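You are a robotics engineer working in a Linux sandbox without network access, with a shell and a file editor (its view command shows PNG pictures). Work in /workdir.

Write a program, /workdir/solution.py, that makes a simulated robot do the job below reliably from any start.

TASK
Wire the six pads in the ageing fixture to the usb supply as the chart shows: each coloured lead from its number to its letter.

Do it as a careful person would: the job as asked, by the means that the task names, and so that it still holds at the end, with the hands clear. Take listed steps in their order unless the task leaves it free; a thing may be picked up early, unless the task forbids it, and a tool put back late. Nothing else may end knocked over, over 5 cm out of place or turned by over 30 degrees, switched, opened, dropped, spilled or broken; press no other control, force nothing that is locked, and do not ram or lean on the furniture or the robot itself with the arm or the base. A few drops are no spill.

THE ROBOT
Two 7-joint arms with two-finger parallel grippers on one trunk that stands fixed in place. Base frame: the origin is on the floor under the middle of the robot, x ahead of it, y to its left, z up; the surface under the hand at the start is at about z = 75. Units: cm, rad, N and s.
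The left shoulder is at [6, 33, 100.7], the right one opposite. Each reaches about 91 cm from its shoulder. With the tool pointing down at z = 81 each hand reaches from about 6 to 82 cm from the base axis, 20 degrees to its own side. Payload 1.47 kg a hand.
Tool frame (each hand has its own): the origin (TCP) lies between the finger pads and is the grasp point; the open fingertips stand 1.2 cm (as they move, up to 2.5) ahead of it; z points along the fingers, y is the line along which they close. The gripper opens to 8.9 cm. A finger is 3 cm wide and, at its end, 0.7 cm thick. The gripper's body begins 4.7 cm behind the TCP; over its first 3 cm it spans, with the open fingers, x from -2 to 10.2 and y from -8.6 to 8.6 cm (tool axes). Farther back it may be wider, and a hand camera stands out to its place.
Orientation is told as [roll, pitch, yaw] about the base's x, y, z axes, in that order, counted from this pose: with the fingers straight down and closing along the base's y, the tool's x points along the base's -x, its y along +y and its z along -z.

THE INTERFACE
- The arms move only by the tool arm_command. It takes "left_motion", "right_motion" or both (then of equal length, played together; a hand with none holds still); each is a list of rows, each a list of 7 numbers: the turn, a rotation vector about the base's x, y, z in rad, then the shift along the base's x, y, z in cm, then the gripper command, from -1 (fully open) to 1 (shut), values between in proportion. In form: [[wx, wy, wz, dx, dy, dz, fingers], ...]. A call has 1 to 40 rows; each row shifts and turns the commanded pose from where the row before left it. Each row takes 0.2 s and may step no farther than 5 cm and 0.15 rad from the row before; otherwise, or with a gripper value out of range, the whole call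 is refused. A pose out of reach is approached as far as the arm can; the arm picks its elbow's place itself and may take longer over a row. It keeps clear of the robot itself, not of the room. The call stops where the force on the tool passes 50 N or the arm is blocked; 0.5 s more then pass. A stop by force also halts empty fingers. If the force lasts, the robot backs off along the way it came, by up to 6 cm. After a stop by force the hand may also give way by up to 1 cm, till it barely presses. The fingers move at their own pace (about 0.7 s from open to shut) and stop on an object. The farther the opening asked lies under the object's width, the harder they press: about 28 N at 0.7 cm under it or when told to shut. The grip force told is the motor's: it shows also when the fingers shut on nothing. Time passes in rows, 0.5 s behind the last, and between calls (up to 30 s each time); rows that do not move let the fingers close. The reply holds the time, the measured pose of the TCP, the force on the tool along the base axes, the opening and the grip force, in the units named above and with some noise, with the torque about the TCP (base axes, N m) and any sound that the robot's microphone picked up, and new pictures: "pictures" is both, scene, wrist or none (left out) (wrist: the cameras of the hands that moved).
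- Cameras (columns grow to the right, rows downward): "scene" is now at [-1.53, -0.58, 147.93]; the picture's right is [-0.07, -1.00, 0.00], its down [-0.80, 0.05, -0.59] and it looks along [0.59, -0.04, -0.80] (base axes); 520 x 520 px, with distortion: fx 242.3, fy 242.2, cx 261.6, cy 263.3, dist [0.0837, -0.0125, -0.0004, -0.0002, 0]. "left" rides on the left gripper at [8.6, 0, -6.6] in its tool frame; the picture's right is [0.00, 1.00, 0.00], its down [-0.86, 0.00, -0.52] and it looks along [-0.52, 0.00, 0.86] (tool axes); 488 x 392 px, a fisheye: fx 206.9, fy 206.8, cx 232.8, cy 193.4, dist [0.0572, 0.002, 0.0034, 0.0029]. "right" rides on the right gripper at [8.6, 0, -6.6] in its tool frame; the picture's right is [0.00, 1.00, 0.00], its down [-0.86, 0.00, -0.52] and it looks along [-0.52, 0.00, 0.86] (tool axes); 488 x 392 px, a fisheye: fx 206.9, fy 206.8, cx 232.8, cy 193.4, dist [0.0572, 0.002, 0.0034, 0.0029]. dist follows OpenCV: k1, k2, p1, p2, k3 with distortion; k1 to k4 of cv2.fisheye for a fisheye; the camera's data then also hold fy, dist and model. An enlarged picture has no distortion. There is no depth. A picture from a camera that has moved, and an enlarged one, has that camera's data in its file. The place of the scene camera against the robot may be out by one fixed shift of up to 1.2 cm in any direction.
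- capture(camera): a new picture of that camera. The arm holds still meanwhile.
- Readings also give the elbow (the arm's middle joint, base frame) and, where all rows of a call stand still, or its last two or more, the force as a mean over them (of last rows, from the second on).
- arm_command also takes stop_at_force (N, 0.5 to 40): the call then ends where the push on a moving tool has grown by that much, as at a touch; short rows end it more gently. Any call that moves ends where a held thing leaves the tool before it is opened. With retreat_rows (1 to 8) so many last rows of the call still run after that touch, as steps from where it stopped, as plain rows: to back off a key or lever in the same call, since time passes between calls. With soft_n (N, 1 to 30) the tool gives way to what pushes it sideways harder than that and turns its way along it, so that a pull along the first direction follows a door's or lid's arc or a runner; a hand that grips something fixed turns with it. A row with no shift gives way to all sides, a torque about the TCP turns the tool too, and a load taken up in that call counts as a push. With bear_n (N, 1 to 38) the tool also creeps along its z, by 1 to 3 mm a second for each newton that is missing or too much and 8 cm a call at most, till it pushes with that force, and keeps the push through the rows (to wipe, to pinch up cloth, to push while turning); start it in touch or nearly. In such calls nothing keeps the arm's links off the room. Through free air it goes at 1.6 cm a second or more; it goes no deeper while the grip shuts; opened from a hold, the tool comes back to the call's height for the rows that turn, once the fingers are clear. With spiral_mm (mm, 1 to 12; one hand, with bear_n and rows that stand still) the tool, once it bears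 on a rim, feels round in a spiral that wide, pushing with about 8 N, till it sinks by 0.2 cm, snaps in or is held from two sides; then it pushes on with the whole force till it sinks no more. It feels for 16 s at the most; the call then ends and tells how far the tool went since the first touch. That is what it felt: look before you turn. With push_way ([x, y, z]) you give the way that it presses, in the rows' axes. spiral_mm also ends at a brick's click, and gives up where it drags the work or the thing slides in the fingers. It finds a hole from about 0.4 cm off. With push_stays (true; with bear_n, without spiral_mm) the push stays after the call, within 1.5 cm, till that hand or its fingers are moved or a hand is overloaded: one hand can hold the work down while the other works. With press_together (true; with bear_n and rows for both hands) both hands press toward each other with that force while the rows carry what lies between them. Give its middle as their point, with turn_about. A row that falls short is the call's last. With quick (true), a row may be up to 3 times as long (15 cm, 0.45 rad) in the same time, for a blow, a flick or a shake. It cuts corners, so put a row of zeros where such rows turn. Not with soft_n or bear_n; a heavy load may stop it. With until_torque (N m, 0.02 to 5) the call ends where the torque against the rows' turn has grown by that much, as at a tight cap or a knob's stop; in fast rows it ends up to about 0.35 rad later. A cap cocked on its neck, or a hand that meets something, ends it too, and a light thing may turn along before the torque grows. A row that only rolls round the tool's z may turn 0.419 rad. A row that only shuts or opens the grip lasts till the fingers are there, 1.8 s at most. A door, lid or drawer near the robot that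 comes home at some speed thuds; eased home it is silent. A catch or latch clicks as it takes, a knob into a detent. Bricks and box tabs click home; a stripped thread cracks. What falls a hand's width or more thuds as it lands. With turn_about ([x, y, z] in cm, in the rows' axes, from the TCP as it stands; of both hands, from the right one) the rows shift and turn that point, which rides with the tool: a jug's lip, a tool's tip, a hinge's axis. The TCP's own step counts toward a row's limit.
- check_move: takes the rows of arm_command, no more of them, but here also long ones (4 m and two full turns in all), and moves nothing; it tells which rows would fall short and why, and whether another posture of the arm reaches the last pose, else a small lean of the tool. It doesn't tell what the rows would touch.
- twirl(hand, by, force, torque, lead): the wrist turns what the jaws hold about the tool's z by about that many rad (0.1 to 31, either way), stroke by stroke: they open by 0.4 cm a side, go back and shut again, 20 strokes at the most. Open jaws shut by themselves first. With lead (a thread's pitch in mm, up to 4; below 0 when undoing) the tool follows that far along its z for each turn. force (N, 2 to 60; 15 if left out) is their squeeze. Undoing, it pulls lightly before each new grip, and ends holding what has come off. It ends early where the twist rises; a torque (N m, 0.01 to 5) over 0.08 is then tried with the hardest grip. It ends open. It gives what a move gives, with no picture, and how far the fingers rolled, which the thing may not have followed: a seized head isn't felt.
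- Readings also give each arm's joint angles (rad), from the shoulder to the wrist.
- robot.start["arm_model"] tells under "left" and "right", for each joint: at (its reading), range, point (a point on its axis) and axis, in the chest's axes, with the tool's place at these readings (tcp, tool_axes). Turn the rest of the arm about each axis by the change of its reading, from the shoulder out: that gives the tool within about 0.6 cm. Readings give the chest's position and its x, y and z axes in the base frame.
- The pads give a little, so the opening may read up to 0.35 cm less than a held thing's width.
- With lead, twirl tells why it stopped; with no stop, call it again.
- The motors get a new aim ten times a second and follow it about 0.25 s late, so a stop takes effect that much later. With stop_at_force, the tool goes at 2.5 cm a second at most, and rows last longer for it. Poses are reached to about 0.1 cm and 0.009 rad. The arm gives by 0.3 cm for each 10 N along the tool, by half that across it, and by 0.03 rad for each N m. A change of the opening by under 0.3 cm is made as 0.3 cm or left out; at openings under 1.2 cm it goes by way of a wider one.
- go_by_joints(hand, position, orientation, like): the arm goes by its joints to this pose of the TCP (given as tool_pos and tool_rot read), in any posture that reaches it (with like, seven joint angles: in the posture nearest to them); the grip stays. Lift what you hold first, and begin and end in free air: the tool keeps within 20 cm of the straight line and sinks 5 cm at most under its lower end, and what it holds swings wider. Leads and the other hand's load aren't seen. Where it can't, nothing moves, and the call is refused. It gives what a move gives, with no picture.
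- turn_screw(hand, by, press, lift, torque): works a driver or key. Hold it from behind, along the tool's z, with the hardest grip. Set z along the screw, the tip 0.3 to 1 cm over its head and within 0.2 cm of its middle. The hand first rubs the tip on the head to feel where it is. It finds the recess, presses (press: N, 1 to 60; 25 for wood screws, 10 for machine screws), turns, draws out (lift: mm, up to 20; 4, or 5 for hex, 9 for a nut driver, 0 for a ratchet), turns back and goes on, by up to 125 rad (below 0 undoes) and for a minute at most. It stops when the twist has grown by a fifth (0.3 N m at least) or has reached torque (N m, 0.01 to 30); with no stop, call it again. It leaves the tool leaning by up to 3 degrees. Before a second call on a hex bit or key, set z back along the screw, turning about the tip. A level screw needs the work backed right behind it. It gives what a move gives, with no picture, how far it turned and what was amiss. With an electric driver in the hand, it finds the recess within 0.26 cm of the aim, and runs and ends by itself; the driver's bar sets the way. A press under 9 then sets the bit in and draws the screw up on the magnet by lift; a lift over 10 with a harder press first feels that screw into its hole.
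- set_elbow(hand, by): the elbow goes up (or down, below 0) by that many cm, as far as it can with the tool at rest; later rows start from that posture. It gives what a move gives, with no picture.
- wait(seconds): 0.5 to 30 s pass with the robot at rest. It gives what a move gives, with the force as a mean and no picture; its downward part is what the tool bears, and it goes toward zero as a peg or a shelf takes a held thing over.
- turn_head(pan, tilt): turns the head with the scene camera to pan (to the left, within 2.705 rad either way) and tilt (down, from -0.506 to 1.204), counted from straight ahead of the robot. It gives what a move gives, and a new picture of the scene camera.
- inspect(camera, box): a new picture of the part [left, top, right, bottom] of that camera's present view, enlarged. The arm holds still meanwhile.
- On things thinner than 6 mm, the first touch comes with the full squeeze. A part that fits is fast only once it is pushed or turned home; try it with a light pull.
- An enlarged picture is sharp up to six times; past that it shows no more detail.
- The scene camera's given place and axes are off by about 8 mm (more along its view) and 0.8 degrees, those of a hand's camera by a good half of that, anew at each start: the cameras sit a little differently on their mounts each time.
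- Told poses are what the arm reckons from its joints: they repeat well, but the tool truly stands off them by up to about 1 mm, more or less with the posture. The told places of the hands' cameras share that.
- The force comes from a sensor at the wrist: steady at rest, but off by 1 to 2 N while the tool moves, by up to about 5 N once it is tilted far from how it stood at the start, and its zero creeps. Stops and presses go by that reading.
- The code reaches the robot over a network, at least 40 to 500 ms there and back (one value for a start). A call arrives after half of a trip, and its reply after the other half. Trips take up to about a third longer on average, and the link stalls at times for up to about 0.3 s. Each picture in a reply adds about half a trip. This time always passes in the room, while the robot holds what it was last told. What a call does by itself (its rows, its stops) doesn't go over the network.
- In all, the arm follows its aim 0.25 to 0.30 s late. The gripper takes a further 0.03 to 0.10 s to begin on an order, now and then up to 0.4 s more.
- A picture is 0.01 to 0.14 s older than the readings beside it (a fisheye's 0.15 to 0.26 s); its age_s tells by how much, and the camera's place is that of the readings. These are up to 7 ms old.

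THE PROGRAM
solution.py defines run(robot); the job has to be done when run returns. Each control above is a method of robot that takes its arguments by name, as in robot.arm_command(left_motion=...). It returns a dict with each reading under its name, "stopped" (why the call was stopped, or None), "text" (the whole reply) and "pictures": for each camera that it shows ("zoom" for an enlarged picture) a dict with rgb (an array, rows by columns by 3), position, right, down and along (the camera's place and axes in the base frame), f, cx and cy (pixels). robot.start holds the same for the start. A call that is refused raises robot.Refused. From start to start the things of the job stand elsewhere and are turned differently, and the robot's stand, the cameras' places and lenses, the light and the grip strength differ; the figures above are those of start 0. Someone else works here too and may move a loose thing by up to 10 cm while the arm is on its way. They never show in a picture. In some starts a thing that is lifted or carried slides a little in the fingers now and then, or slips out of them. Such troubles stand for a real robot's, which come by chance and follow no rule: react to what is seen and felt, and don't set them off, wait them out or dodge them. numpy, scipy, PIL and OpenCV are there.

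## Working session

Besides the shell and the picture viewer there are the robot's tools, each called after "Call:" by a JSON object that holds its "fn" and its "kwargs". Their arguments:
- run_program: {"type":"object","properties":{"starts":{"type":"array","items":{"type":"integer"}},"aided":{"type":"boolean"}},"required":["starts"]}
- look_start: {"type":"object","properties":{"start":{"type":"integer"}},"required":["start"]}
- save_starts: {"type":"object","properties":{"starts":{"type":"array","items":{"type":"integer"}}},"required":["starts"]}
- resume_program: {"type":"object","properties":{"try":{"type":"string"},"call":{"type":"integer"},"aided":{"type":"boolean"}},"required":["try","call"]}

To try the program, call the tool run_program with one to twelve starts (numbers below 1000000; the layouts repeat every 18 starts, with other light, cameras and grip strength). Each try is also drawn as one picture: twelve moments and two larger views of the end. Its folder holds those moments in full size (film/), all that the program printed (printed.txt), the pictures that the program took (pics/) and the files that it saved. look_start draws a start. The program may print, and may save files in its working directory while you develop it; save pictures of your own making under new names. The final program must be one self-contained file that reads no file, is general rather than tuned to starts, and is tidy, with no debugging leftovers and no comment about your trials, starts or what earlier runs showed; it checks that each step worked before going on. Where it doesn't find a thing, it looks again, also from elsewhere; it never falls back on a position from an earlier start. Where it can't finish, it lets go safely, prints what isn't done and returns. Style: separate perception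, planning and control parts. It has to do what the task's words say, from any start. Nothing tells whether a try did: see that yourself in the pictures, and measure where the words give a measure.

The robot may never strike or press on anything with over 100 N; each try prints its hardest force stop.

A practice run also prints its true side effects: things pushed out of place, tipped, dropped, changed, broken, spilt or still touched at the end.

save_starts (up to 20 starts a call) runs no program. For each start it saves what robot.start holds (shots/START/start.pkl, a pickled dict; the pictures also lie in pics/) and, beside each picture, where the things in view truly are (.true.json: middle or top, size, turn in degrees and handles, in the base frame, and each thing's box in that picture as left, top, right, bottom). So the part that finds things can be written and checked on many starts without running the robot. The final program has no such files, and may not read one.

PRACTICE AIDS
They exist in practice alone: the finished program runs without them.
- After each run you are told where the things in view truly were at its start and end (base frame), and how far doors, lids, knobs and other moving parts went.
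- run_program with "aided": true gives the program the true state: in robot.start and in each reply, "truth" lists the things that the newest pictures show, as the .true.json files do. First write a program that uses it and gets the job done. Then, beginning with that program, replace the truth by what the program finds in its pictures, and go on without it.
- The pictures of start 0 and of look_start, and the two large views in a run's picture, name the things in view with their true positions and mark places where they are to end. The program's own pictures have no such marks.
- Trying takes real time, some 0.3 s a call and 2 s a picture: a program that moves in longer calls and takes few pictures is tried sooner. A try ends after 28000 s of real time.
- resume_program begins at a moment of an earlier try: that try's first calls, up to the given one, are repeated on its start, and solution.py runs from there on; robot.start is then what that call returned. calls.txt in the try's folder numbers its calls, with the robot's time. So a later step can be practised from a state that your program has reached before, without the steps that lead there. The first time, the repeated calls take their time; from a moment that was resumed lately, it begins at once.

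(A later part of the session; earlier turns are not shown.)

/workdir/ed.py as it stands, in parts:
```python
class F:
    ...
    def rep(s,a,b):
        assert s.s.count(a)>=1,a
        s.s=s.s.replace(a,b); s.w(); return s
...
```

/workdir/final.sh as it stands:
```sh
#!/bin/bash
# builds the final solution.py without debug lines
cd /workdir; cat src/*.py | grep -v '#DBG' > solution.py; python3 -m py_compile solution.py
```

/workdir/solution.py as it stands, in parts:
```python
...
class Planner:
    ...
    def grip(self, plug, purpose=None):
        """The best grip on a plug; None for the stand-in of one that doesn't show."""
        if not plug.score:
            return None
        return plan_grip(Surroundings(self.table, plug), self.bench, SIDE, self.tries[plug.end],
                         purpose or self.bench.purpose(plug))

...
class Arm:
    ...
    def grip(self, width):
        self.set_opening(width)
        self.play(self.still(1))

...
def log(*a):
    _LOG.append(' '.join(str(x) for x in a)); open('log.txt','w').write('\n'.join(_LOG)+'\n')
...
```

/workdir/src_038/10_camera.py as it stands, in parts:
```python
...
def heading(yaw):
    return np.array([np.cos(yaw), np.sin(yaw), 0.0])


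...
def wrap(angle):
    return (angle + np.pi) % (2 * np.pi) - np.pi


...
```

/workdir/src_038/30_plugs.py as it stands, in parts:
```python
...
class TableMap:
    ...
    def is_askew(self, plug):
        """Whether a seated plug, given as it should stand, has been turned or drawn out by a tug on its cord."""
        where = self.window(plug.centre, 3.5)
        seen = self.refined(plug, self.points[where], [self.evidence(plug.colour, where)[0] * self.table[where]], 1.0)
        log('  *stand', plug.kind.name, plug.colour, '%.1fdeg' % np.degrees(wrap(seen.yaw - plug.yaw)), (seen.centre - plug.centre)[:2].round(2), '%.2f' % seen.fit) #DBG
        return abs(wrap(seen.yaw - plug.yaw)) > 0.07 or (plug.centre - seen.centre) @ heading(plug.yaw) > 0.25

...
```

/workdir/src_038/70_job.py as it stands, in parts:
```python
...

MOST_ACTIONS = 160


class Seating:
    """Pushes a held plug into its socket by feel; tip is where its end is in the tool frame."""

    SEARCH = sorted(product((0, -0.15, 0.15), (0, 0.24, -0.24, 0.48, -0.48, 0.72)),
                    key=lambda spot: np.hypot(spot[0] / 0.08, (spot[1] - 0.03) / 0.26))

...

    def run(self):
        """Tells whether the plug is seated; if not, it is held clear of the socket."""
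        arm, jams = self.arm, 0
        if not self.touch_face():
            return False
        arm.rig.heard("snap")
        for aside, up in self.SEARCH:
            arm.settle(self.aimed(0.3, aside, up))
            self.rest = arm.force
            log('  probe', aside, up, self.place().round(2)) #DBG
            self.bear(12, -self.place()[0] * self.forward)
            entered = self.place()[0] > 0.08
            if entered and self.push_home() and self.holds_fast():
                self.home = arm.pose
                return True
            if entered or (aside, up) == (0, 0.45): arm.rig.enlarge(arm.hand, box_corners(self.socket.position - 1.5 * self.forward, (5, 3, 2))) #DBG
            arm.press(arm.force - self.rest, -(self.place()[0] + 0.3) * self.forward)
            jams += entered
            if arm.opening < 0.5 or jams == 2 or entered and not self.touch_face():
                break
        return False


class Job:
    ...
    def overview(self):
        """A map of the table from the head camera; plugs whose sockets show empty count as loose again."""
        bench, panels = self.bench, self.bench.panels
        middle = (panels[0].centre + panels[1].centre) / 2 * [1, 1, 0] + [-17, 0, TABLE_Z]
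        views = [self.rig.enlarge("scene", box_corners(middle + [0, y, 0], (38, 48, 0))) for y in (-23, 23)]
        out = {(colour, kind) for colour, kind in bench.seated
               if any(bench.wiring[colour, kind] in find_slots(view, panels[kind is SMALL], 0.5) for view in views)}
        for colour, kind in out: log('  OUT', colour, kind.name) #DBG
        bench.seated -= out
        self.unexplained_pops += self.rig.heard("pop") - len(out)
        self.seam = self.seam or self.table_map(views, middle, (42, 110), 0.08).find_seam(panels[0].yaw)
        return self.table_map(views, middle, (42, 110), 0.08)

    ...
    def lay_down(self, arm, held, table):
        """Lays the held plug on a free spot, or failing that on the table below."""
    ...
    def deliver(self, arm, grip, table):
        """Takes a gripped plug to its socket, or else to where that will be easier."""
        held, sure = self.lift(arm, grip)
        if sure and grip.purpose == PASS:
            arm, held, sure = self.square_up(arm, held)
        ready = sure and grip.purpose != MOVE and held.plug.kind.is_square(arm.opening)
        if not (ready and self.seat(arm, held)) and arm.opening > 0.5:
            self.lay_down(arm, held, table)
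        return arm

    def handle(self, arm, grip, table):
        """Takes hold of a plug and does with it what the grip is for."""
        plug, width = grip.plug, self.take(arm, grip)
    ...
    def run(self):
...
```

View /workdir/view/a.png

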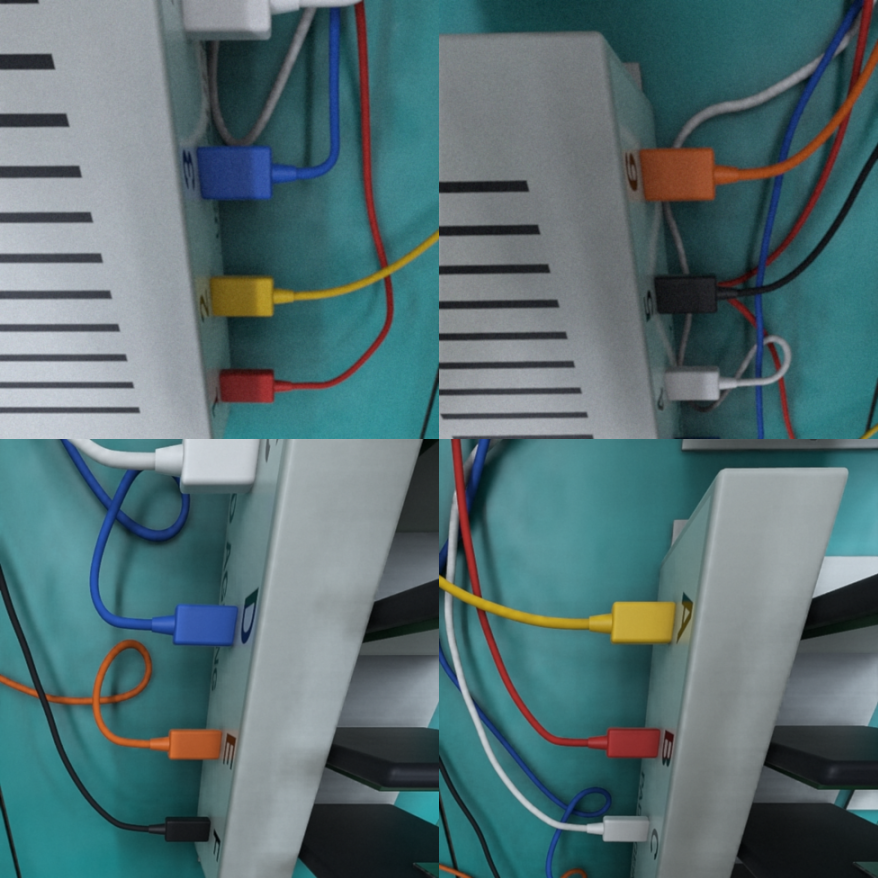

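```bash
cd /workdir && python3 - <<'E'
from ed import F
f=F('src/30_plugs.py')
f.rep('has been turned or drawn out by a tug on its cord.','has been turned in its socket by a push from the side.')
f.rep('return abs(wrap(seen.yaw - plug.yaw)) > 0.07 or (plug.centre - seen.centre) @ heading(plug.yaw) > 0.25','return abs(wrap(seen.yaw - plug.yaw)) > 0.085')
E
grep -n "def is_askew" -A6 src/30_plugs.py; cat src/10_camera.py src/20_bench.py src/25_calib.py
```

```text
223:    def is_askew(self, plug):
224-        """Whether a seated plug, given as it should stand, has been turned in its socket by a push from the side."""
225-        where = self.window(plug.centre, 3.5)
226-        seen = self.refined(plug, self.points[where], [self.evidence(plug.colour, where)[0] * self.table[where]], 1.0)
227-        log('  *stand', plug.kind.name, plug.colour, '%.1fdeg' % np.degrees(wrap(seen.yaw - plug.yaw)), (seen.centre - plug.centre)[:2].round(2), '%.2f' % seen.fit) #DBG
228-        return abs(wrap(seen.yaw - plug.yaw)) > 0.085
229-
"""Wires six pads to a USB supply as the chart on the bench shows.

Perception finds the socket rows, the chart and the plugs in the pictures.
Planning picks the next plug, the hand and the grip.  Control moves the arms.
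Units: cm, rad, N; everything is in the robot's base frame unless noted.
"""
import re
from collections import Counter, defaultdict
from dataclasses import dataclass, replace
from itertools import combinations, permutations, product

import cv2
import numpy as np
from scipy import ndimage
from scipy.optimize import least_squares, linear_sum_assignment, minimize
from scipy.spatial.transform import Rotation

# =============================================================================
# Sizes of the parts and of the robot
# =============================================================================

TABLE_Z = 75.0
SOCKET_HEIGHT = 4.2       # middle of a socket over the table
SOCKET_PITCH = 4.5
LABEL_HEIGHT = 1.9        # middle of a label over its socket
BOX_WIDTH, BOX_DEPTH, BOX_HEIGHT = 28.0, 11.0, 8.0
CORD, LEAD_LENGTH = 0.36, 52.0
COLOURS = ("red", "orange", "yellow", "blue", "white", "black")

FINGERTIP = 2.55          # ahead of the TCP at small openings
FINGER_WIDTH, FINGER_THICKNESS = 3.0, 0.45
FULL_OPENING = 8.9
CAMERA_MOUNT = np.array([8.6, 0.0, -6.6])
SIDE = {"left": 1, "right": -1}
UP = np.array([0.0, 0.0, 1.0])


@dataclass(frozen=True)
class Kind:
    """Shape of a plug: its body, the metal tip ahead of it, the sleeve behind it."""
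    name: str
    length: float
    width: float
    height: float
    tip_length: float
    tip_width: float
    tip_height: float
    sleeve: float = 0.8

    @property
    def other(self):
        """The kind of plug at the lead's other end."""
        return SMALL if self is WIDE else WIDE

    def is_gripped(self, opening):
        """Whether fingers at this opening may hold the body, and nothing else, at any roll."""
        return self.height - 0.14 < opening < np.hypot(self.width, self.height) + 0.08

    def is_square(self, opening):
        """Whether fingers at this opening lie flat on the body's narrow sides."""
        return -0.14 < opening - self.width < 0.1


WIDE = Kind("wide", 2.8, 1.6, 0.9, 1.05, 1.2, 0.45)
SMALL = Kind("small", 2.5, 1.3, 0.8, 0.7, 0.84, 0.26)


# =============================================================================
# Geometry
# =============================================================================

def heading(yaw):
    return np.array([np.cos(yaw), np.sin(yaw), 0.0])


def across(yaw):
    """The level unit vector to the left of a heading."""
    return np.array([-np.sin(yaw), np.cos(yaw), 0.0])


def wrap(angle):
    return (angle + np.pi) % (2 * np.pi) - np.pi


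def tool_axes(roll=0.0, pitch=0.0, yaw=0.0):
    """The tool's axes (columns) for an orientation as the robot tells it."""
    return Rotation.from_euler("xyz", [roll, pitch, yaw]).as_matrix() @ np.diag([-1.0, 1.0, -1.0])


class View:
    """A picture and its camera; error is the camera's (turn, shift) off its told pose."""

    def __init__(self, picture, error=np.zeros(6)):
        self.picture = picture
        self.rgb = picture["rgb"]
        u, _, vt = np.linalg.svd(np.array([picture[k] for k in ("right", "down", "along")], float))
        told = u @ vt
        self.axes = Rotation.from_rotvec(error[:3]).as_matrix().T @ told
        self.position = np.asarray(picture["position"], float) + error[3:] @ told
        self.focal = np.array([picture["f"], picture.get("fy", picture["f"])], float)
        self.centre = np.array([picture["cx"], picture["cy"]], float)
        self.model = picture.get("model")
        self.dist = np.asarray(picture.get("dist", ()), float)

    def _stretch(self, r2):
        """The lens's radial stretch."""
        k = self.dist if self.model == "fisheye" else self.dist[[0, 1, 4]]
        return 1 + sum(c * r2 ** (i + 1) for i, c in enumerate(k))

    def project(self, points):
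        c = (np.asarray(points, float) - self.position) @ self.axes.T
        if self.model == "fisheye":
            r = np.hypot(c[..., :1], c[..., 1:2]) + 1e-12
            xy = c[..., :2] / r * np.arctan2(r, c[..., 2:])
        else:
            xy = c[..., :2] / np.maximum(c[..., 2:], 1e-3)
        if self.model:
            xy = xy * self._stretch(np.minimum((xy ** 2).sum(-1, keepdims=True), 3.0))
        return xy * self.focal + self.centre

    def rays(self, pixels):
        seen = xy = (np.asarray(pixels, float) - self.centre) / self.focal
        for _ in range(15 if self.model else 0):
            xy = seen / self._stretch((xy ** 2).sum(-1, keepdims=True))
        r = np.hypot(xy[..., :1], xy[..., 1:]) + 1e-12
        angle = r if self.model == "fisheye" else np.arctan(r)
        return np.concatenate([xy / r * np.sin(angle), np.cos(angle)], -1) @ self.axes

    def on_plane(self, pixels, point, normal=UP):
        rays = self.rays(pixels)
        return self.position + rays * ((point - self.position) @ normal / (rays @ normal))[..., None]

    def shows(self, points, margin=2):
        pixels = self.project(points)
        size = np.array(self.rgb.shape[1::-1])
        return ((pixels >= margin) & (pixels <= size - 1 - margin)).all(-1)

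    def above(self, point):
        """This view, cut off at the picture row in which a point is."""
        self.rgb = self.rgb[:int(self.project(point)[1])]
        return self

    def sample(self, points, image=None):
        """The picture (or an image laid out like it) at a 2-D array of points."""
        pixels = self.project(points).astype(np.float32)
        return cv2.remap(self.rgb if image is None else image, pixels[..., 0], pixels[..., 1],
                         cv2.INTER_LINEAR, borderMode=cv2.BORDER_REPLICATE)


def box_corners(centre, size):
    return np.array([centre + np.array(size) * [x, y, z] / 2 for x in (-1, 1) for y in (-1, 1) for z in (-1, 1)])


def patch(centre, right, down, width, height, step):
    """A grid of points on a plane, laid out like a picture."""
    u = np.arange(-width / 2 + step / 2, width / 2, step)
    v = np.arange(-height / 2 + step / 2, height / 2, step)
    return centre + u[None, :, None] * right + v[:, None, None] * down


# =============================================================================
# Perception: the socket rows and the chart
# =============================================================================

@dataclass
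class Panel:
    """A row of six sockets; yaw is the way in which a plug goes in."""
    centre: np.ndarray
    yaw: float

    def sockets(self):
        return self.centre + np.outer(2.5 - np.arange(6), across(self.yaw)) * SOCKET_PITCH

    def with_neighbours(self):
        """This row, and the two that it could be mistaken for: one socket to either side."""
        return [Panel(self.centre + n * SOCKET_PITCH * across(self.yaw), self.yaw) for n in (0, -1, 1)]

    def distance(self, points):
        """Level distance of points from the box."""
        d = np.asarray(points) - self.centre
        ahead = np.abs(d @ heading(self.yaw) - BOX_DEPTH / 2) - BOX_DEPTH / 2
        aside = np.abs(d @ across(self.yaw)) - BOX_WIDTH / 2
        return np.hypot(np.maximum(ahead, 0), np.maximum(aside, 0))


def grey(rgb):
    return rgb.astype(np.float32).mean(-1)


def ink(rgb, size):
    """How much darker than its ground each pixel is (0 to 1), for marks under size pixels."""
    level = cv2.GaussianBlur(grey(rgb), (0, 0), 0.5)
    ground = cv2.morphologyEx(cv2.GaussianBlur(level, (0, 0), 1.0), cv2.MORPH_CLOSE,
                              np.ones((size, size), np.uint8))
    return np.clip(1 - level / (ground + 1), 0, 1)


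def blobs(mask, least):
    """The pixels (column, row) of each connected part of a mask."""
    labels, _ = ndimage.label(mask, np.ones((3, 3)))
    found = []
    for i, where in enumerate(ndimage.find_objects(labels), 1):
        rows, columns = np.nonzero(labels[where] == i)
        if len(rows) >= least:
            found.append(np.column_stack([columns + where[1].start, rows + where[0].start]))
    return found


def find_panels(view):
    """The rows of six dark slots in a picture of the head camera, the widest slots first."""
    level = (TABLE_Z + SOCKET_HEIGHT) * UP
    size = int(view.focal[0] / 60) | 1
    darkness = ink(view.rgb, size)
    marks, widths = [], []
    for pixels in blobs(darkness > 0.25, 3):
        middle = view.on_plane(pixels.mean(0), level)
        ahead = (middle - view.position) * [1, 1, 0]
        if middle[0] < 0 or np.linalg.norm(ahead) > 130:
            continue
        on_face = view.on_plane(pixels, middle, np.array([1.0, 0.0, 0.0]))
        width, height = on_face[:, 1:].std(0) * 12 ** 0.5
        if 0.6 < width < 2.0 and height < min(0.75 * width, 1.1):
            marks.append(middle)
            widths.append(width)
    marks, widths, rows = np.array(marks), np.array(widths), []
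    for a, b in combinations(range(len(marks)), 2):
        span = (marks[a] - marks[b]) * np.sign(marks[a][1] - marks[b][1])
        yaw = np.arctan2(-span[0], span[1])
        if abs(np.linalg.norm(span) - 5 * SOCKET_PITCH) > 1.0 or abs(yaw) > 0.8:
            continue
        expected = np.linspace(marks[a], marks[b], 6)
        gaps = np.linalg.norm(expected[:, None] - marks, axis=-1)
        if gaps.min(1).max() < 0.35:
            members = gaps.argmin(1)
            rows.append((widths[members].mean(), Panel(marks[members].mean(0), yaw)))
    return [panel for _, panel in sorted(rows, key=lambda row: -row[0])]


def find_slots(view, panel, reach):
    """The pixels of the middles of the panel's slots, by socket, sought within reach (cm)."""
    step, found = 0.04, {}
    for index, socket in enumerate(panel.sockets()):
        points = patch(socket, -across(panel.yaw), -UP, 3.0 + 2 * reach, 1.6 + 2 * reach, step)
        sight = socket - view.position
        if not view.shows(socket, 8) or sight @ heading(panel.yaw) < 0.3 * np.linalg.norm(sight):
            continue
        level = cv2.GaussianBlur(grey(view.sample(points)), (0, 0), 1.0)
        ground = cv2.morphologyEx(level, cv2.MORPH_CLOSE, np.ones((31, 31), np.uint8))
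        darkness = 1 - level / (ground + 1)
        nearest = reach
        for cells in blobs(darkness > 0.4, 60):
            width, height = cells.std(0) * step * 12 ** 0.5
            filled = len(cells) * step ** 2 / (width * height + 1e-6)
            if not (0.75 < width < 1.6 and 0.2 < height < 0.8 and filled > 0.9):
                continue
            near = np.zeros(level.shape, np.uint8)
            near[cells[:, 1], cells[:, 0]] = 1
            weight = np.clip(darkness - 0.25, 0, 0.3) * cv2.dilate(near, np.ones((5, 5), np.uint8))
            middle = (points * weight[..., None]).sum((0, 1)) / weight.sum()
            if np.linalg.norm(middle - socket) < nearest:
                nearest, found[index] = np.linalg.norm(middle - socket), view.project(middle)
    return found


def find_again(view, panel):
    """The panel where this view has it, if that is a few cm from where it is thought to be."""
    shifts = sorted(product(range(-3, 4), repeat=2), key=np.linalg.norm)
    return max((Panel(panel.centre + [x, y, 0], panel.yaw) for x, y in shifts),
               key=lambda shifted: len(find_slots(view, shifted, 0.7)))


def glyph(darkness):
    """A printed sign, centred and scaled to a standard size, as a unit vector."""
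    moments = cv2.moments(darkness)
    x, y = moments["m10"] / moments["m00"], moments["m01"] / moments["m00"]
    sx, sy = np.sqrt(np.array([moments["mu20"], moments["mu02"]]) / moments["m00"]) / 7
    shape = cv2.warpAffine(darkness, np.array([[sx, 0, x - 16 * sx], [0, sy, y - 16 * sy]]), (33, 33),
                           flags=cv2.INTER_LINEAR | cv2.WARP_INVERSE_MAP)
    shape = cv2.GaussianBlur(shape, (0, 0), 1.5)
    shape -= shape.mean()
    return shape.ravel() / np.linalg.norm(shape)


def read_labels(view, panel):
    """The signs printed over the panel's sockets."""
    signs = []
    for socket in panel.sockets():
        points = patch(socket + LABEL_HEIGHT * UP, -across(panel.yaw), -UP, 2.8, 2.4, 0.04)
        level = grey(view.sample(points))
        darkness = 1 - level / np.percentile(level, 70)
        signs.append(glyph(np.clip(darkness / darkness.max() - 0.25, 0, 1).astype(np.float32)))
    return np.array(signs)


def name_colour(rgb, paper):
    """The name of a printed colour, seen beside white paper."""
    colour = np.float32(rgb / paper)
    hue, saturation, value = cv2.cvtColor(colour[None, None], cv2.COLOR_RGB2HSV)[0, 0]
    if value < 0.4:
        return "black"
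    if saturation < 0.3:
        return "white"
    hues = {"red": 0, "orange": 22, "yellow": 48, "blue": 220}
    return min(hues, key=lambda name: abs(wrap(np.radians(hue - hues[name]))))


def find_bars(rgb):
    """The left and right ends of the chart's strongly coloured bars, from the top."""
    hue, saturation, value = cv2.split(cv2.cvtColor(rgb, cv2.COLOR_RGB2HSV))
    coloured = np.uint8((saturation > 120) & (value > 50) & ((hue < 35) | (hue > 100)))
    bars = []
    for pixels in blobs(cv2.morphologyEx(coloured, cv2.MORPH_CLOSE, np.ones((1, 15), np.uint8)), 60):
        middle = pixels.mean(0)
        axis = np.linalg.svd(pixels - middle, full_matrices=False)[2][0]
        axis = axis * np.sign(axis[0])
        along, aside = (pixels - middle) @ axis, (pixels - middle) @ [-axis[1], axis[0]]
        length, thickness = np.ptp(along), np.ptp(aside) + 1
        if 5 < length / thickness < 16 and axis[0] > 0.85 and len(pixels) > 0.5 * length * thickness:
            bars.append((middle + along.min() * axis, middle + along.max() * axis))
    bars, stack = np.array(bars).reshape(-1, 2, 2), np.zeros((0, 2, 2))
    for bar in bars:
        span = bar[1] - bar[0]
        offsets = (bars - bar) @ np.array([span, [-span[1], span[0]]]).T / (span @ span)
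        alike = bars[(np.abs(offsets) < [0.2, 0.9]).all((1, 2))]
        if len(alike) > len(stack):
            stack = alike[np.argsort(alike[:, 0, 1])]
    return stack if len(stack) >= 3 else None


def read_chart(rgb):
    """Each colour's pair of signs (left, right of its bar), or None if the chart isn't clear."""
    bars = find_bars(rgb)
    if bars is None:
        return None
    unit, margin = 300, 150
    length = np.linalg.norm(bars[:, 1] - bars[:, 0], axis=1).mean()
    drop = unit * np.linalg.norm(bars[-1].mean(0) - bars[0].mean(0)) / length
    top = unit - drop / 2
    corners = np.float32([[margin, top], [margin + unit, top], [margin, top + drop], [margin + unit, top + drop]])
    sheet = cv2.warpPerspective(rgb, cv2.getPerspectiveTransform(np.float32(bars[[0, -1]].reshape(4, 2)), corners),
                                (2 * unit, 2 * unit))
    darkness = ink(sheet, 31)
    columns = []
    for low, high in ((margin - 110, margin - 10), (margin + unit + 10, margin + unit + 110)):
        signs = []
        for pixels in blobs(darkness > 0.35, 60):
            (left, upper), (right, lower) = pixels.min(0), pixels.max(0)
            if low < left and right < high and 26 < lower - upper < 60 and right - left > 10:
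                cut = darkness[max(upper - 2, 0):lower + 3, left - 2:right + 3]
                signs.append(((upper + lower) // 2, glyph(np.clip(cut / cut.max() - 0.25, 0, 1))))
        columns.append([s for s in signs if sum(abs(s[0] - other[0]) < 15 for other in signs) == 1])
    chart = {}
    for row, number in columns[0]:
        for other_row, letter in columns[1]:
            if abs(row - other_row) < 10:
                line = sheet[row - 4:row + 5].astype(np.float32)
                paper = np.median(line[:, margin - 22:margin - 10], (0, 1))
                colour = name_colour(np.median(line[:, margin + 12:margin + 50], (0, 1)), paper)
                if colour in chart:
                    return None
                chart[colour] = (number, letter)
    return chart if len(chart) == 6 else None


def match_signs(signs, labels):
    """For each of the chart's signs the socket that bears it, or None if that is in doubt."""
    likeness = np.array(signs) @ labels.T
    _, order = linear_sum_assignment(-likeness)
    matched = likeness[:, order]
    own = np.diag(matched)
    lead = own[:, None] + own[None, :] - matched - matched.T + np.eye(len(own))
    return order if own.min() > 0.6 and lead.min() > 0.05 else None


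# =============================================================================
# Perception: where the cameras truly sit
# =============================================================================

def adjust(sightings, panels, errors, spread, free_panels):
    """Fits the cameras' errors (and the panels, if free) to the slots that were seen.

    sightings: (camera, picture, panel's index, {socket: pixel}); spread: how far
    off (rad, cm) a camera may be.  Returns the panels, the errors and the misfit in cm.
    """
    cameras = sorted({sighting[0] for sighting in sightings})
    known = np.array([[*panel.centre, panel.yaw] for panel in panels])

    def unpack(x):
        rows = known + free_panels * x[:known.size].reshape(known.shape)
        return ([Panel(row[:3], row[3]) for row in rows],
                {**errors, **dict(zip(cameras, x[known.size:].reshape(-1, 6)))})

    def misses(x):
        fitted, offsets = unpack(x)
        gaps = []
        for camera, picture, index, slots in sightings:
            view = View(picture, offsets[camera])
            sights = fitted[index].sockets()[list(slots)] - view.position
            gaps.append(np.cross(sights, view.rays(np.reshape(list(slots.values()), (-1, 2)))))
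        return np.concatenate(gaps)

    def residuals(x):
        fitted, offsets = unpack(x)
        priors = [offsets[camera] / np.repeat(spread, 3) for camera in cameras]
        heights = [(panel.centre[2] - TABLE_Z - SOCKET_HEIGHT) / 0.02 for panel in fitted]
        return np.concatenate([misses(x).ravel() / 0.04, *priors, heights, x[:known.size] / 3])

    start = np.concatenate([np.zeros(known.size), *(errors[camera] for camera in cameras)])
    x = least_squares(residuals, start, loss="soft_l1", f_scale=2.0, x_scale="jac").x
    return (*unpack(x), float(np.median(np.linalg.norm(misses(x), axis=1))))
```

```bash
cd /workdir && cat src/50_control.py src/60_survey.py
```

```text
# =============================================================================
# Control: the arms and the cameras
# =============================================================================

STIFFNESS = np.array([[25.0, 0.0, -9.5], [0.0, 13.0, 0.0], [-9.5, 0.0, 17.0]])   # N/cm: outward, sideways, up


class Rig:
    """The robot with its last readings and the errors of its cameras."""

    def __init__(self, robot):
        self.robot = robot
        self.readings = dict(robot.start)
        self.errors = {camera: np.zeros(6) for camera in ("scene", "left", "right")}
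        self.sounds = []
        self.lenses = dict(robot.start["pictures"])
        self.arms = {hand: Arm(self, hand) for hand in SIDE}

    def call(self, control, **arguments):
        reply = getattr(self.robot, control)(**arguments)
        self.readings.update(reply)
        self.sounds += re.findall(r"heard: (.*)", reply["text"])
        if re.findall(r"heard: (?!snap)", reply["text"]) or reply.get("stopped") and not arguments.get("stop_at_force"): log('  !!', reply.get('time'), control, re.findall(r"heard: (.*)", reply["text"]), reply.get("stopped")) #DBG
        return reply

    def heard(self, sound):
        """How often that sound came since it was last asked about."""
        count = sum(heard.count(sound) for heard in self.sounds)
        self.sounds = [heard.replace(sound, "") for heard in self.sounds]
        return count

    def park(self):
        for arm in self.arms.values():
            arm.park()

    def turn_head(self, pan, tilt):
        self.lenses["scene"] = self.call("turn_head", pan=pan, tilt=tilt)["pictures"]["scene"]

    def capture(self, camera):
        return View(self.call("capture", camera=camera)["pictures"][camera], self.errors[camera])

    def wide_view(self, camera):
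        """The camera as it stands now, without a new picture."""
        lens = self.lenses[camera]
        if camera in self.arms:
            pose = self.arms[camera].pose
            right, down, along = np.array([[0, 1, 0], [-0.855, 0, -0.518], [-0.518, 0, 0.855]]) @ pose.axes().T
            lens = {**lens, "right": right, "down": down, "along": along,
                    "position": pose.position + pose.axes() @ CAMERA_MOUNT}
        return View(lens, self.errors[camera])

    def enlarge(self, camera, points):
        """An enlarged picture that takes in the points."""
        wide = self.wide_view(camera)
        pixels = wide.project(np.reshape(points, (-1, 3)))
        size = np.array(wide.rgb.shape[1::-1])
        half = np.clip(np.ptp(pixels, axis=0).max() / 2, size.max() / 13, size.min() / 2 - 1)
        middle = np.clip((pixels.min(0) + pixels.max(0)) / 2, half, size - 1 - half)
        box = [int(v) for v in (*(middle - half), *(middle + half))]
        return View(self.call("inspect", camera=camera, box=box)["pictures"]["zoom"], self.errors[camera])


class Arm:
    """Moves one hand through poses and works its fingers."""

    REST_JOINTS = (0.6, -1.12, -0.75, 2.3, -0.67, 1.77, -2.78)

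    def __init__(self, rig, hand):
        self.rig, self.hand = rig, hand
        self.fingers, self.unloaded = -1.0, np.zeros(3)
        self.rest = Pose(np.array([28.0, 52.0 * SIDE[hand], 105.0]), 0.3 * SIDE[hand])

    def reading(self, name):
        return np.array(self.rig.readings[f"{self.hand}_{name}"], float)

    @property
    def pose(self):
        position, (roll, pitch, yaw) = self.reading("tool_pos"), self.reading("tool_rot")
        about = bearing(self.hand, position) + SIDE[self.hand] * (np.pi + self.reading("joint angles")[6])
        return Pose(position, about + wrap(yaw - about), pitch, roll)

    def rows(self, poses, step):
        """Rows from the present pose through the given ones."""
        rows, last = [], self.pose
        for pose in poses:
            start, change = last.vector(), pose.vector() - last.vector()
            count = int(max(np.linalg.norm(change[:3]) / step, np.abs(change[3:]).sum() / 0.145)) + 1
            for i in range(count):
                before, after = (tool_axes(*(start + change * k / count)[3:]) for k in (i, i + 1))
                turn = Rotation.from_matrix(after @ before.T).as_rotvec()
                rows.append([*turn.tolist(), *(change[:3] / count).tolist(), self.fingers])
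            last = pose
        return rows

    def still(self, count):
        return [[0.0] * 6 + [self.fingers]] * count

    def play(self, rows, **options):
        """Plays rows, up to the first stop; returns the last reply."""
        for first in range(0, len(rows), 40):
            reply = self.rig.call("arm_command", **{f"{self.hand}_motion": rows[first:first + 40]}, **options)
            if reply["stopped"]:
                break
        return reply

    def move(self, *poses, step=4.5, settle=0, **options):
        """Goes through the poses; tells whether the hand got to the last one."""
        reply = self.play(self.rows(poses, step) + self.still(settle), **options)
        miss = self.pose.vector() - poses[-1].vector()
        return not reply["stopped"] and np.linalg.norm(miss[:3]) < 0.6 and np.abs(miss[3:]).max() < 0.05

    def settle(self, pose):
        """Goes to a pose close by, as exactly as the arm can."""
        for _ in range(4):
            self.move(pose, step=1.0, settle=1)
            if np.abs(self.pose.position - pose.position).max() < 0.05:
                break

    def feel(self, way, force, step=0.1):
        """Creeps along a way till the push has grown by the force; tells whether it did."""
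        count = int(np.linalg.norm(way) / step) + 1
        rows = [[0.0, 0.0, 0.0, *(way / count).tolist(), self.fingers]] * count
        return bool(self.play(rows + self.still(1), stop_at_force=force)["stopped"])

    def press(self, force, shift=0.0):
        """Shifts the arm's aim, and further by as much as adds that force against something firm."""
        yaw = bearing(self.hand, self.pose.position)
        axes = np.array([heading(yaw), across(yaw), UP])
        shift = shift + np.linalg.solve(STIFFNESS, axes @ force) @ axes
        count = int(np.linalg.norm(shift) / 0.35) + 1
        self.play([[0.0, 0.0, 0.0, *(shift / count).tolist(), self.fingers]] * count + self.still(2))

    def rock(self, turn, point):
        """Turns the tool a little about a point, which is given in the tool frame."""
        rows = [[*(turn / 5).tolist(), 0.0, 0.0, 0.0, self.fingers]] * 5
        self.play(rows + self.still(2), turn_about=(self.pose.axes() @ point).tolist())

    @property
    def force(self):
        return self.reading("wrist_force")

    @property
    def load(self):
        """The force on the upright tool, less what the sensor told when the hand last rested."""
        return self.force - self.unloaded

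    @property
    def opening(self):
        return float(self.reading("gripper_width"))

    def set_opening(self, width):
        """Sets the opening that the next rows ask for."""
        self.fingers = float(np.clip(1 - 2 * width / FULL_OPENING, -1, 1))

    def grip(self, width):
        self.set_opening(width)
        self.play(self.still(1))

    def park(self):
        """Takes the hand to its place of rest, straight up first so that a loop of cord slips off it."""
        pose = self.pose
        if np.linalg.norm(pose.position - self.rest.position) > 1 and (pose.position[2] < 100 or abs(pose.yaw) < np.pi):
            self.move(replace(pose, position=pose.position * [1, 1, 0] + self.rest.position[2] * UP), self.rest)
        if np.abs(self.reading("joint angles") - self.REST_JOINTS).max() > 0.6:
            try:
                self.rig.call("go_by_joints", hand=self.hand, position=self.rest.position.tolist(),
                              orientation=[0.0, 0.0, self.rest.yaw], like=list(self.REST_JOINTS))
            except self.rig.robot.Refused:
                self.move(self.rest)
        self.unloaded = self.force


# =============================================================================
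# Control: the survey of the bench
# =============================================================================

class Unfinished(Exception):
    """The job can't go on."""


def survey_panels(rig):
    """The supply and the fixture as the head camera has them, and the view that shows them; or None."""
    for x, y in ((68, -5), (58, 5), (76, -15), (62, 20), (62, -30), (50, -5)):
        wide = rig.enlarge("scene", box_corners(np.array([x, y, 82.0]), (30, 90, 14)))
        panels = find_panels(wide)
        if len(panels) == 2:
            return panels, wide
    return None


def survey_chart(rig, panels, wide):
    """For each colour and kind of plug the index of its socket, and close views of the panels; or None."""
    middle = (panels[0].centre + panels[1].centre) / 2
    for attempt in range(6):
        views = [rig.enlarge("scene", box_corners(panel.centre, (4, 30, 8))) for panel in panels]
        bars = find_bars(wide.rgb)
        if bars is not None:
            ends = wide.position + 100 * wide.rays(bars.reshape(-1, 2))
            close = rig.enlarge("scene", ends.mean(0) + (ends - ends.mean(0)) * (2.1 + 0.15 * attempt))
            chart = read_chart(close.rgb)
            if chart:
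                orders = [match_signs([signs[k] for signs in chart.values()], read_labels(views[k], panels[k]))
                          for k in (0, 1)]
                if all(order is not None for order in orders):
                    return {(colour, kind): int(index) for kind, order in zip((WIDE, SMALL), orders)
                            for colour, index in zip(chart, order)}, views
        wide = rig.enlarge("scene", box_corners(middle + [20, 0, 15], (20, 60 + 10 * attempt, 30)))
    return None


def survey(rig):
    """The panels, the wiring and close views of the panels; the head turns for another look if need be."""
    pan, tilt = rig.readings["head pan, tilt"]
    for turn in (0.0, 0.15, -0.15, 0.3, -0.3):
        if turn:
            rig.turn_head(pan + turn, tilt - 0.1)
        found = survey_panels(rig)
        chart = found and survey_chart(rig, *found)
        if chart:
            return found[0], *chart
    raise Unfinished("the sockets or the chart could not be made out")


def calibration_poses(hand, panel, further):
    """Poses from which a hand's camera sees a panel from different sides."""
    side = SIDE[hand]
    for back, aside, up, yaw, pitch, roll in ((11, 2, 10, 0.15, -0.35, 0.0), (7, -5, 6, 0.15, 0.0, 0.0),
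                                             (8, 0, 8, 0.5, -0.1, -0.4), (9, -3, 8, 0.3, -0.1, 0.4),
                                             (10, 0, 7, 0.9, 0.0, 0.0), (13, 4, 8, 1.6, 0.0, 0.0)):
        position = panel.centre - (back + further) * heading(panel.yaw) + side * aside * across(panel.yaw) + up * UP
        yield Pose(position, panel.yaw + side * yaw, pitch, side * roll)


def measure_panels(rig, panels, further):
    """The panels and the cameras' errors as the hands' cameras have them; None if the views disagree."""
    def sight(index, panel, reach):
        found = [(hand, picture, index, find_slots(View(picture, errors[hand]), panel, reach))
                 for hand, picture in shots]
        return [sighting for sighting in found if len(sighting[3]) >= 2]

    spacing = np.linalg.norm(panels[0].centre - panels[1].centre)
    panels, errors, shots = list(panels), rig.errors, []
    for hand, arm in rig.arms.items():
        own = max((0, 1), key=lambda index: panels[index].centre[1] * SIDE[hand])
        views = []
        for pose in calibration_poses(hand, panels[own], further):
            arm.move(pose, settle=1)
            views.append(rig.capture(hand))
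        arm.park()
        panels[own] = find_again(views[0], panels[own])
        shots += [(hand, view.picture) for view in views]
    for reach in (1.8, 0.8, 0.5):
        if reach == 0.5:
            panels = [max(panel.with_neighbours(), key=lambda row: sum(len(s[3]) for s in sight(0, row, reach)))
                      for panel in panels]
        sightings = [sight(index, panel, reach) for index, panel in enumerate(panels)]
        if min(map(len, sightings)) < 2:
            return None
        panels, errors, misfit = adjust(sum(sightings, []), panels, errors, (0.015, 0.7), True)
    log([len(s[3]) for s in sum(sightings, [])], [[*p.centre.round(2).tolist(), round(p.yaw, 3)] for p in panels], '%.3f' % misfit, spacing) #DBG
    if misfit > 0.1 or abs(np.linalg.norm(panels[0].centre - panels[1].centre) - spacing) > 2.0:
        return None
    return panels, errors


def calibrate(rig, panels, head_views):
    """Measures the panels with the hands' cameras, and each camera's error by them."""
    head_sightings = [("scene", view.picture, index, find_slots(view, panels[index], 1.0))
                      for index, view in enumerate(head_views)]
    for further in (0.0, 1.5, 3.0):
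        measured = measure_panels(rig, panels, further)
        if measured:
            _, rig.errors, _ = adjust(head_sightings, *measured, (0.015, 0.9), False)
            log([len(s[3]) for s in head_sightings], {k: v.round(4).tolist() for k, v in rig.errors.items()}, _) #DBG
            return measured[0]
    raise Unfinished("the sockets could not be measured")
```

```bash
cd /workdir && ./final.sh && python3 lint.py solution.py && cp solution.py final_039.py && rm -rf src_039 && cp -r src src_039; head -5 runs/035_start4017/calls.txt; grep -c "heard" runs/035_start4017/calls.txt; grep -ho "heard: .*" runs/038_start13008/calls.txt | sort | uniq -c; tail -32 solution.py
```

```text
no doc heading; no doc wrap; no doc box_corners; no doc grey; no doc ramp; no doc is_mat; no doc in_reach; no doc cheapest; 
undefined []
long [] lines 2033
triple blanks []
1 2.6 s arm_command
2 5.3 s arm_command
3 5.4 s inspect
4 5.7 s inspect
5 5.8 s inspect
0
            if len(bench.seated) == len(bench.wiring):
                if not self.touch_up():
                    return
                continue
            planner = Planner(table, self.find_plugs(table), bench, self.tries)
            action = planner.next_action()
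            idle = 0 if action else idle + 1
            if idle == 3:
                raise Unfinished("no way was found to get at a plug")
            if action:
                self.perform(action, planner)
        raise Unfinished("too many tries were needed")

    def missing(self):
        return [f"the {colour} lead's {kind.name} plug" for colour, kind in self.bench.wiring
                if (colour, kind) not in self.bench.seated]


def run(robot):
    """Surveys the bench and wires the leads; tells what is left if that can't be finished."""
    rig, job = Rig(robot), None
    try:
        rig.park()
        panels, wiring, views = survey(rig)
        job = Job(rig, Bench(calibrate(rig, panels, views), wiring))
        job.run()
        print("All leads are plugged in.")
    except (Unfinished, robot.Refused) as trouble:
        print(f"Not done ({trouble}). Not plugged in:", ", ".join(job.missing()) if job else "all leads")
        for arm in rig.arms.values() if job else ():
            job.let_go(arm)
        rig.park()
```

```bash
cd /workdir && python3 - <<'E'
from ed import F
f=F('src/70_job.py')
f.rep('''MOST_ACTIONS = 160

''','''MOST_ACTIONS = 160


def named(colour, kind):
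    """A plug's name, for the operator."""
    return f"{kind.name} {colour} plug"

''')
f.rep('''        for colour, kind in out: log('  OUT', colour, kind.name) #DBG
''','''        for colour, kind in out: log('  OUT', colour, kind.name) #DBG
        for end in out:
            print(f"The {named(*end)} has come out of its socket and has to go in again.")
''')
f.rep('''            self.lay_down(arm, held, table)
        return arm
''','''            self.lay_down(arm, held, table)
        if arm.opening < 0.5:
            print(f"The {named(*grip.plug.end)} has slipped from the fingers and has to be taken again.")
        return arm
''')
f.rep('''        return [f"the {colour} lead's {kind.name} plug" for colour, kind in self.bench.wiring
                if (colour, kind) not in self.bench.seated]
''','''        """The names of the plugs that aren't seated."""
        return [named(*end) for end in self.bench.wiring if end not in self.bench.seated]
''')
f.rep('''    def run(self):
        bench, idle = self.bench, 0
''','''    def run(self):
        """Looks, plans and acts until all plugs are seated and have been checked."""
        bench, idle = self.bench, 0
''')
E
./final.sh && python3 lint.py solution.py && cp solution.py final_039.py && rm -rf src_039 && cp -r src src_039; grep -n "named" solution.py; sed -n '/^MOST_ACTIONS/,+12p' solution.py; grep -h "thud" runs/038_start*/log.txt runs/034_start*/log.txt| head
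```

```text
no doc heading; no doc wrap; no doc box_corners; no doc grey; no doc ramp; no doc is_mat; no doc in_reach; no doc cheapest; 
undefined []
long [] lines 2043
triple blanks []
1584:def named(colour, kind):
1701:            print(f"The {named(*end)} has come out of its socket and has to go in again.")
1944:            print(f"The {named(*grip.plug.end)} has slipped from the fingers and has to be taken again.")
2026:        return [named(*end) for end in self.bench.wiring if end not in self.bench.seated]
MOST_ACTIONS = 160


def named(colour, kind):
    """A plug's name, for the operator."""
    return f"{kind.name} {colour} plug"


class Seating:
    """Pushes a held plug into its socket by feel; tip is where its end is in the tool frame."""

    SEARCH = sorted(product((0, -0.15, 0.15), (0, 0.24, -0.24, 0.48, -0.48, 0.72)),
                    key=lambda spot: np.hypot(spot[0] / 0.08, (spot[1] - 0.03) / 0.26))
```

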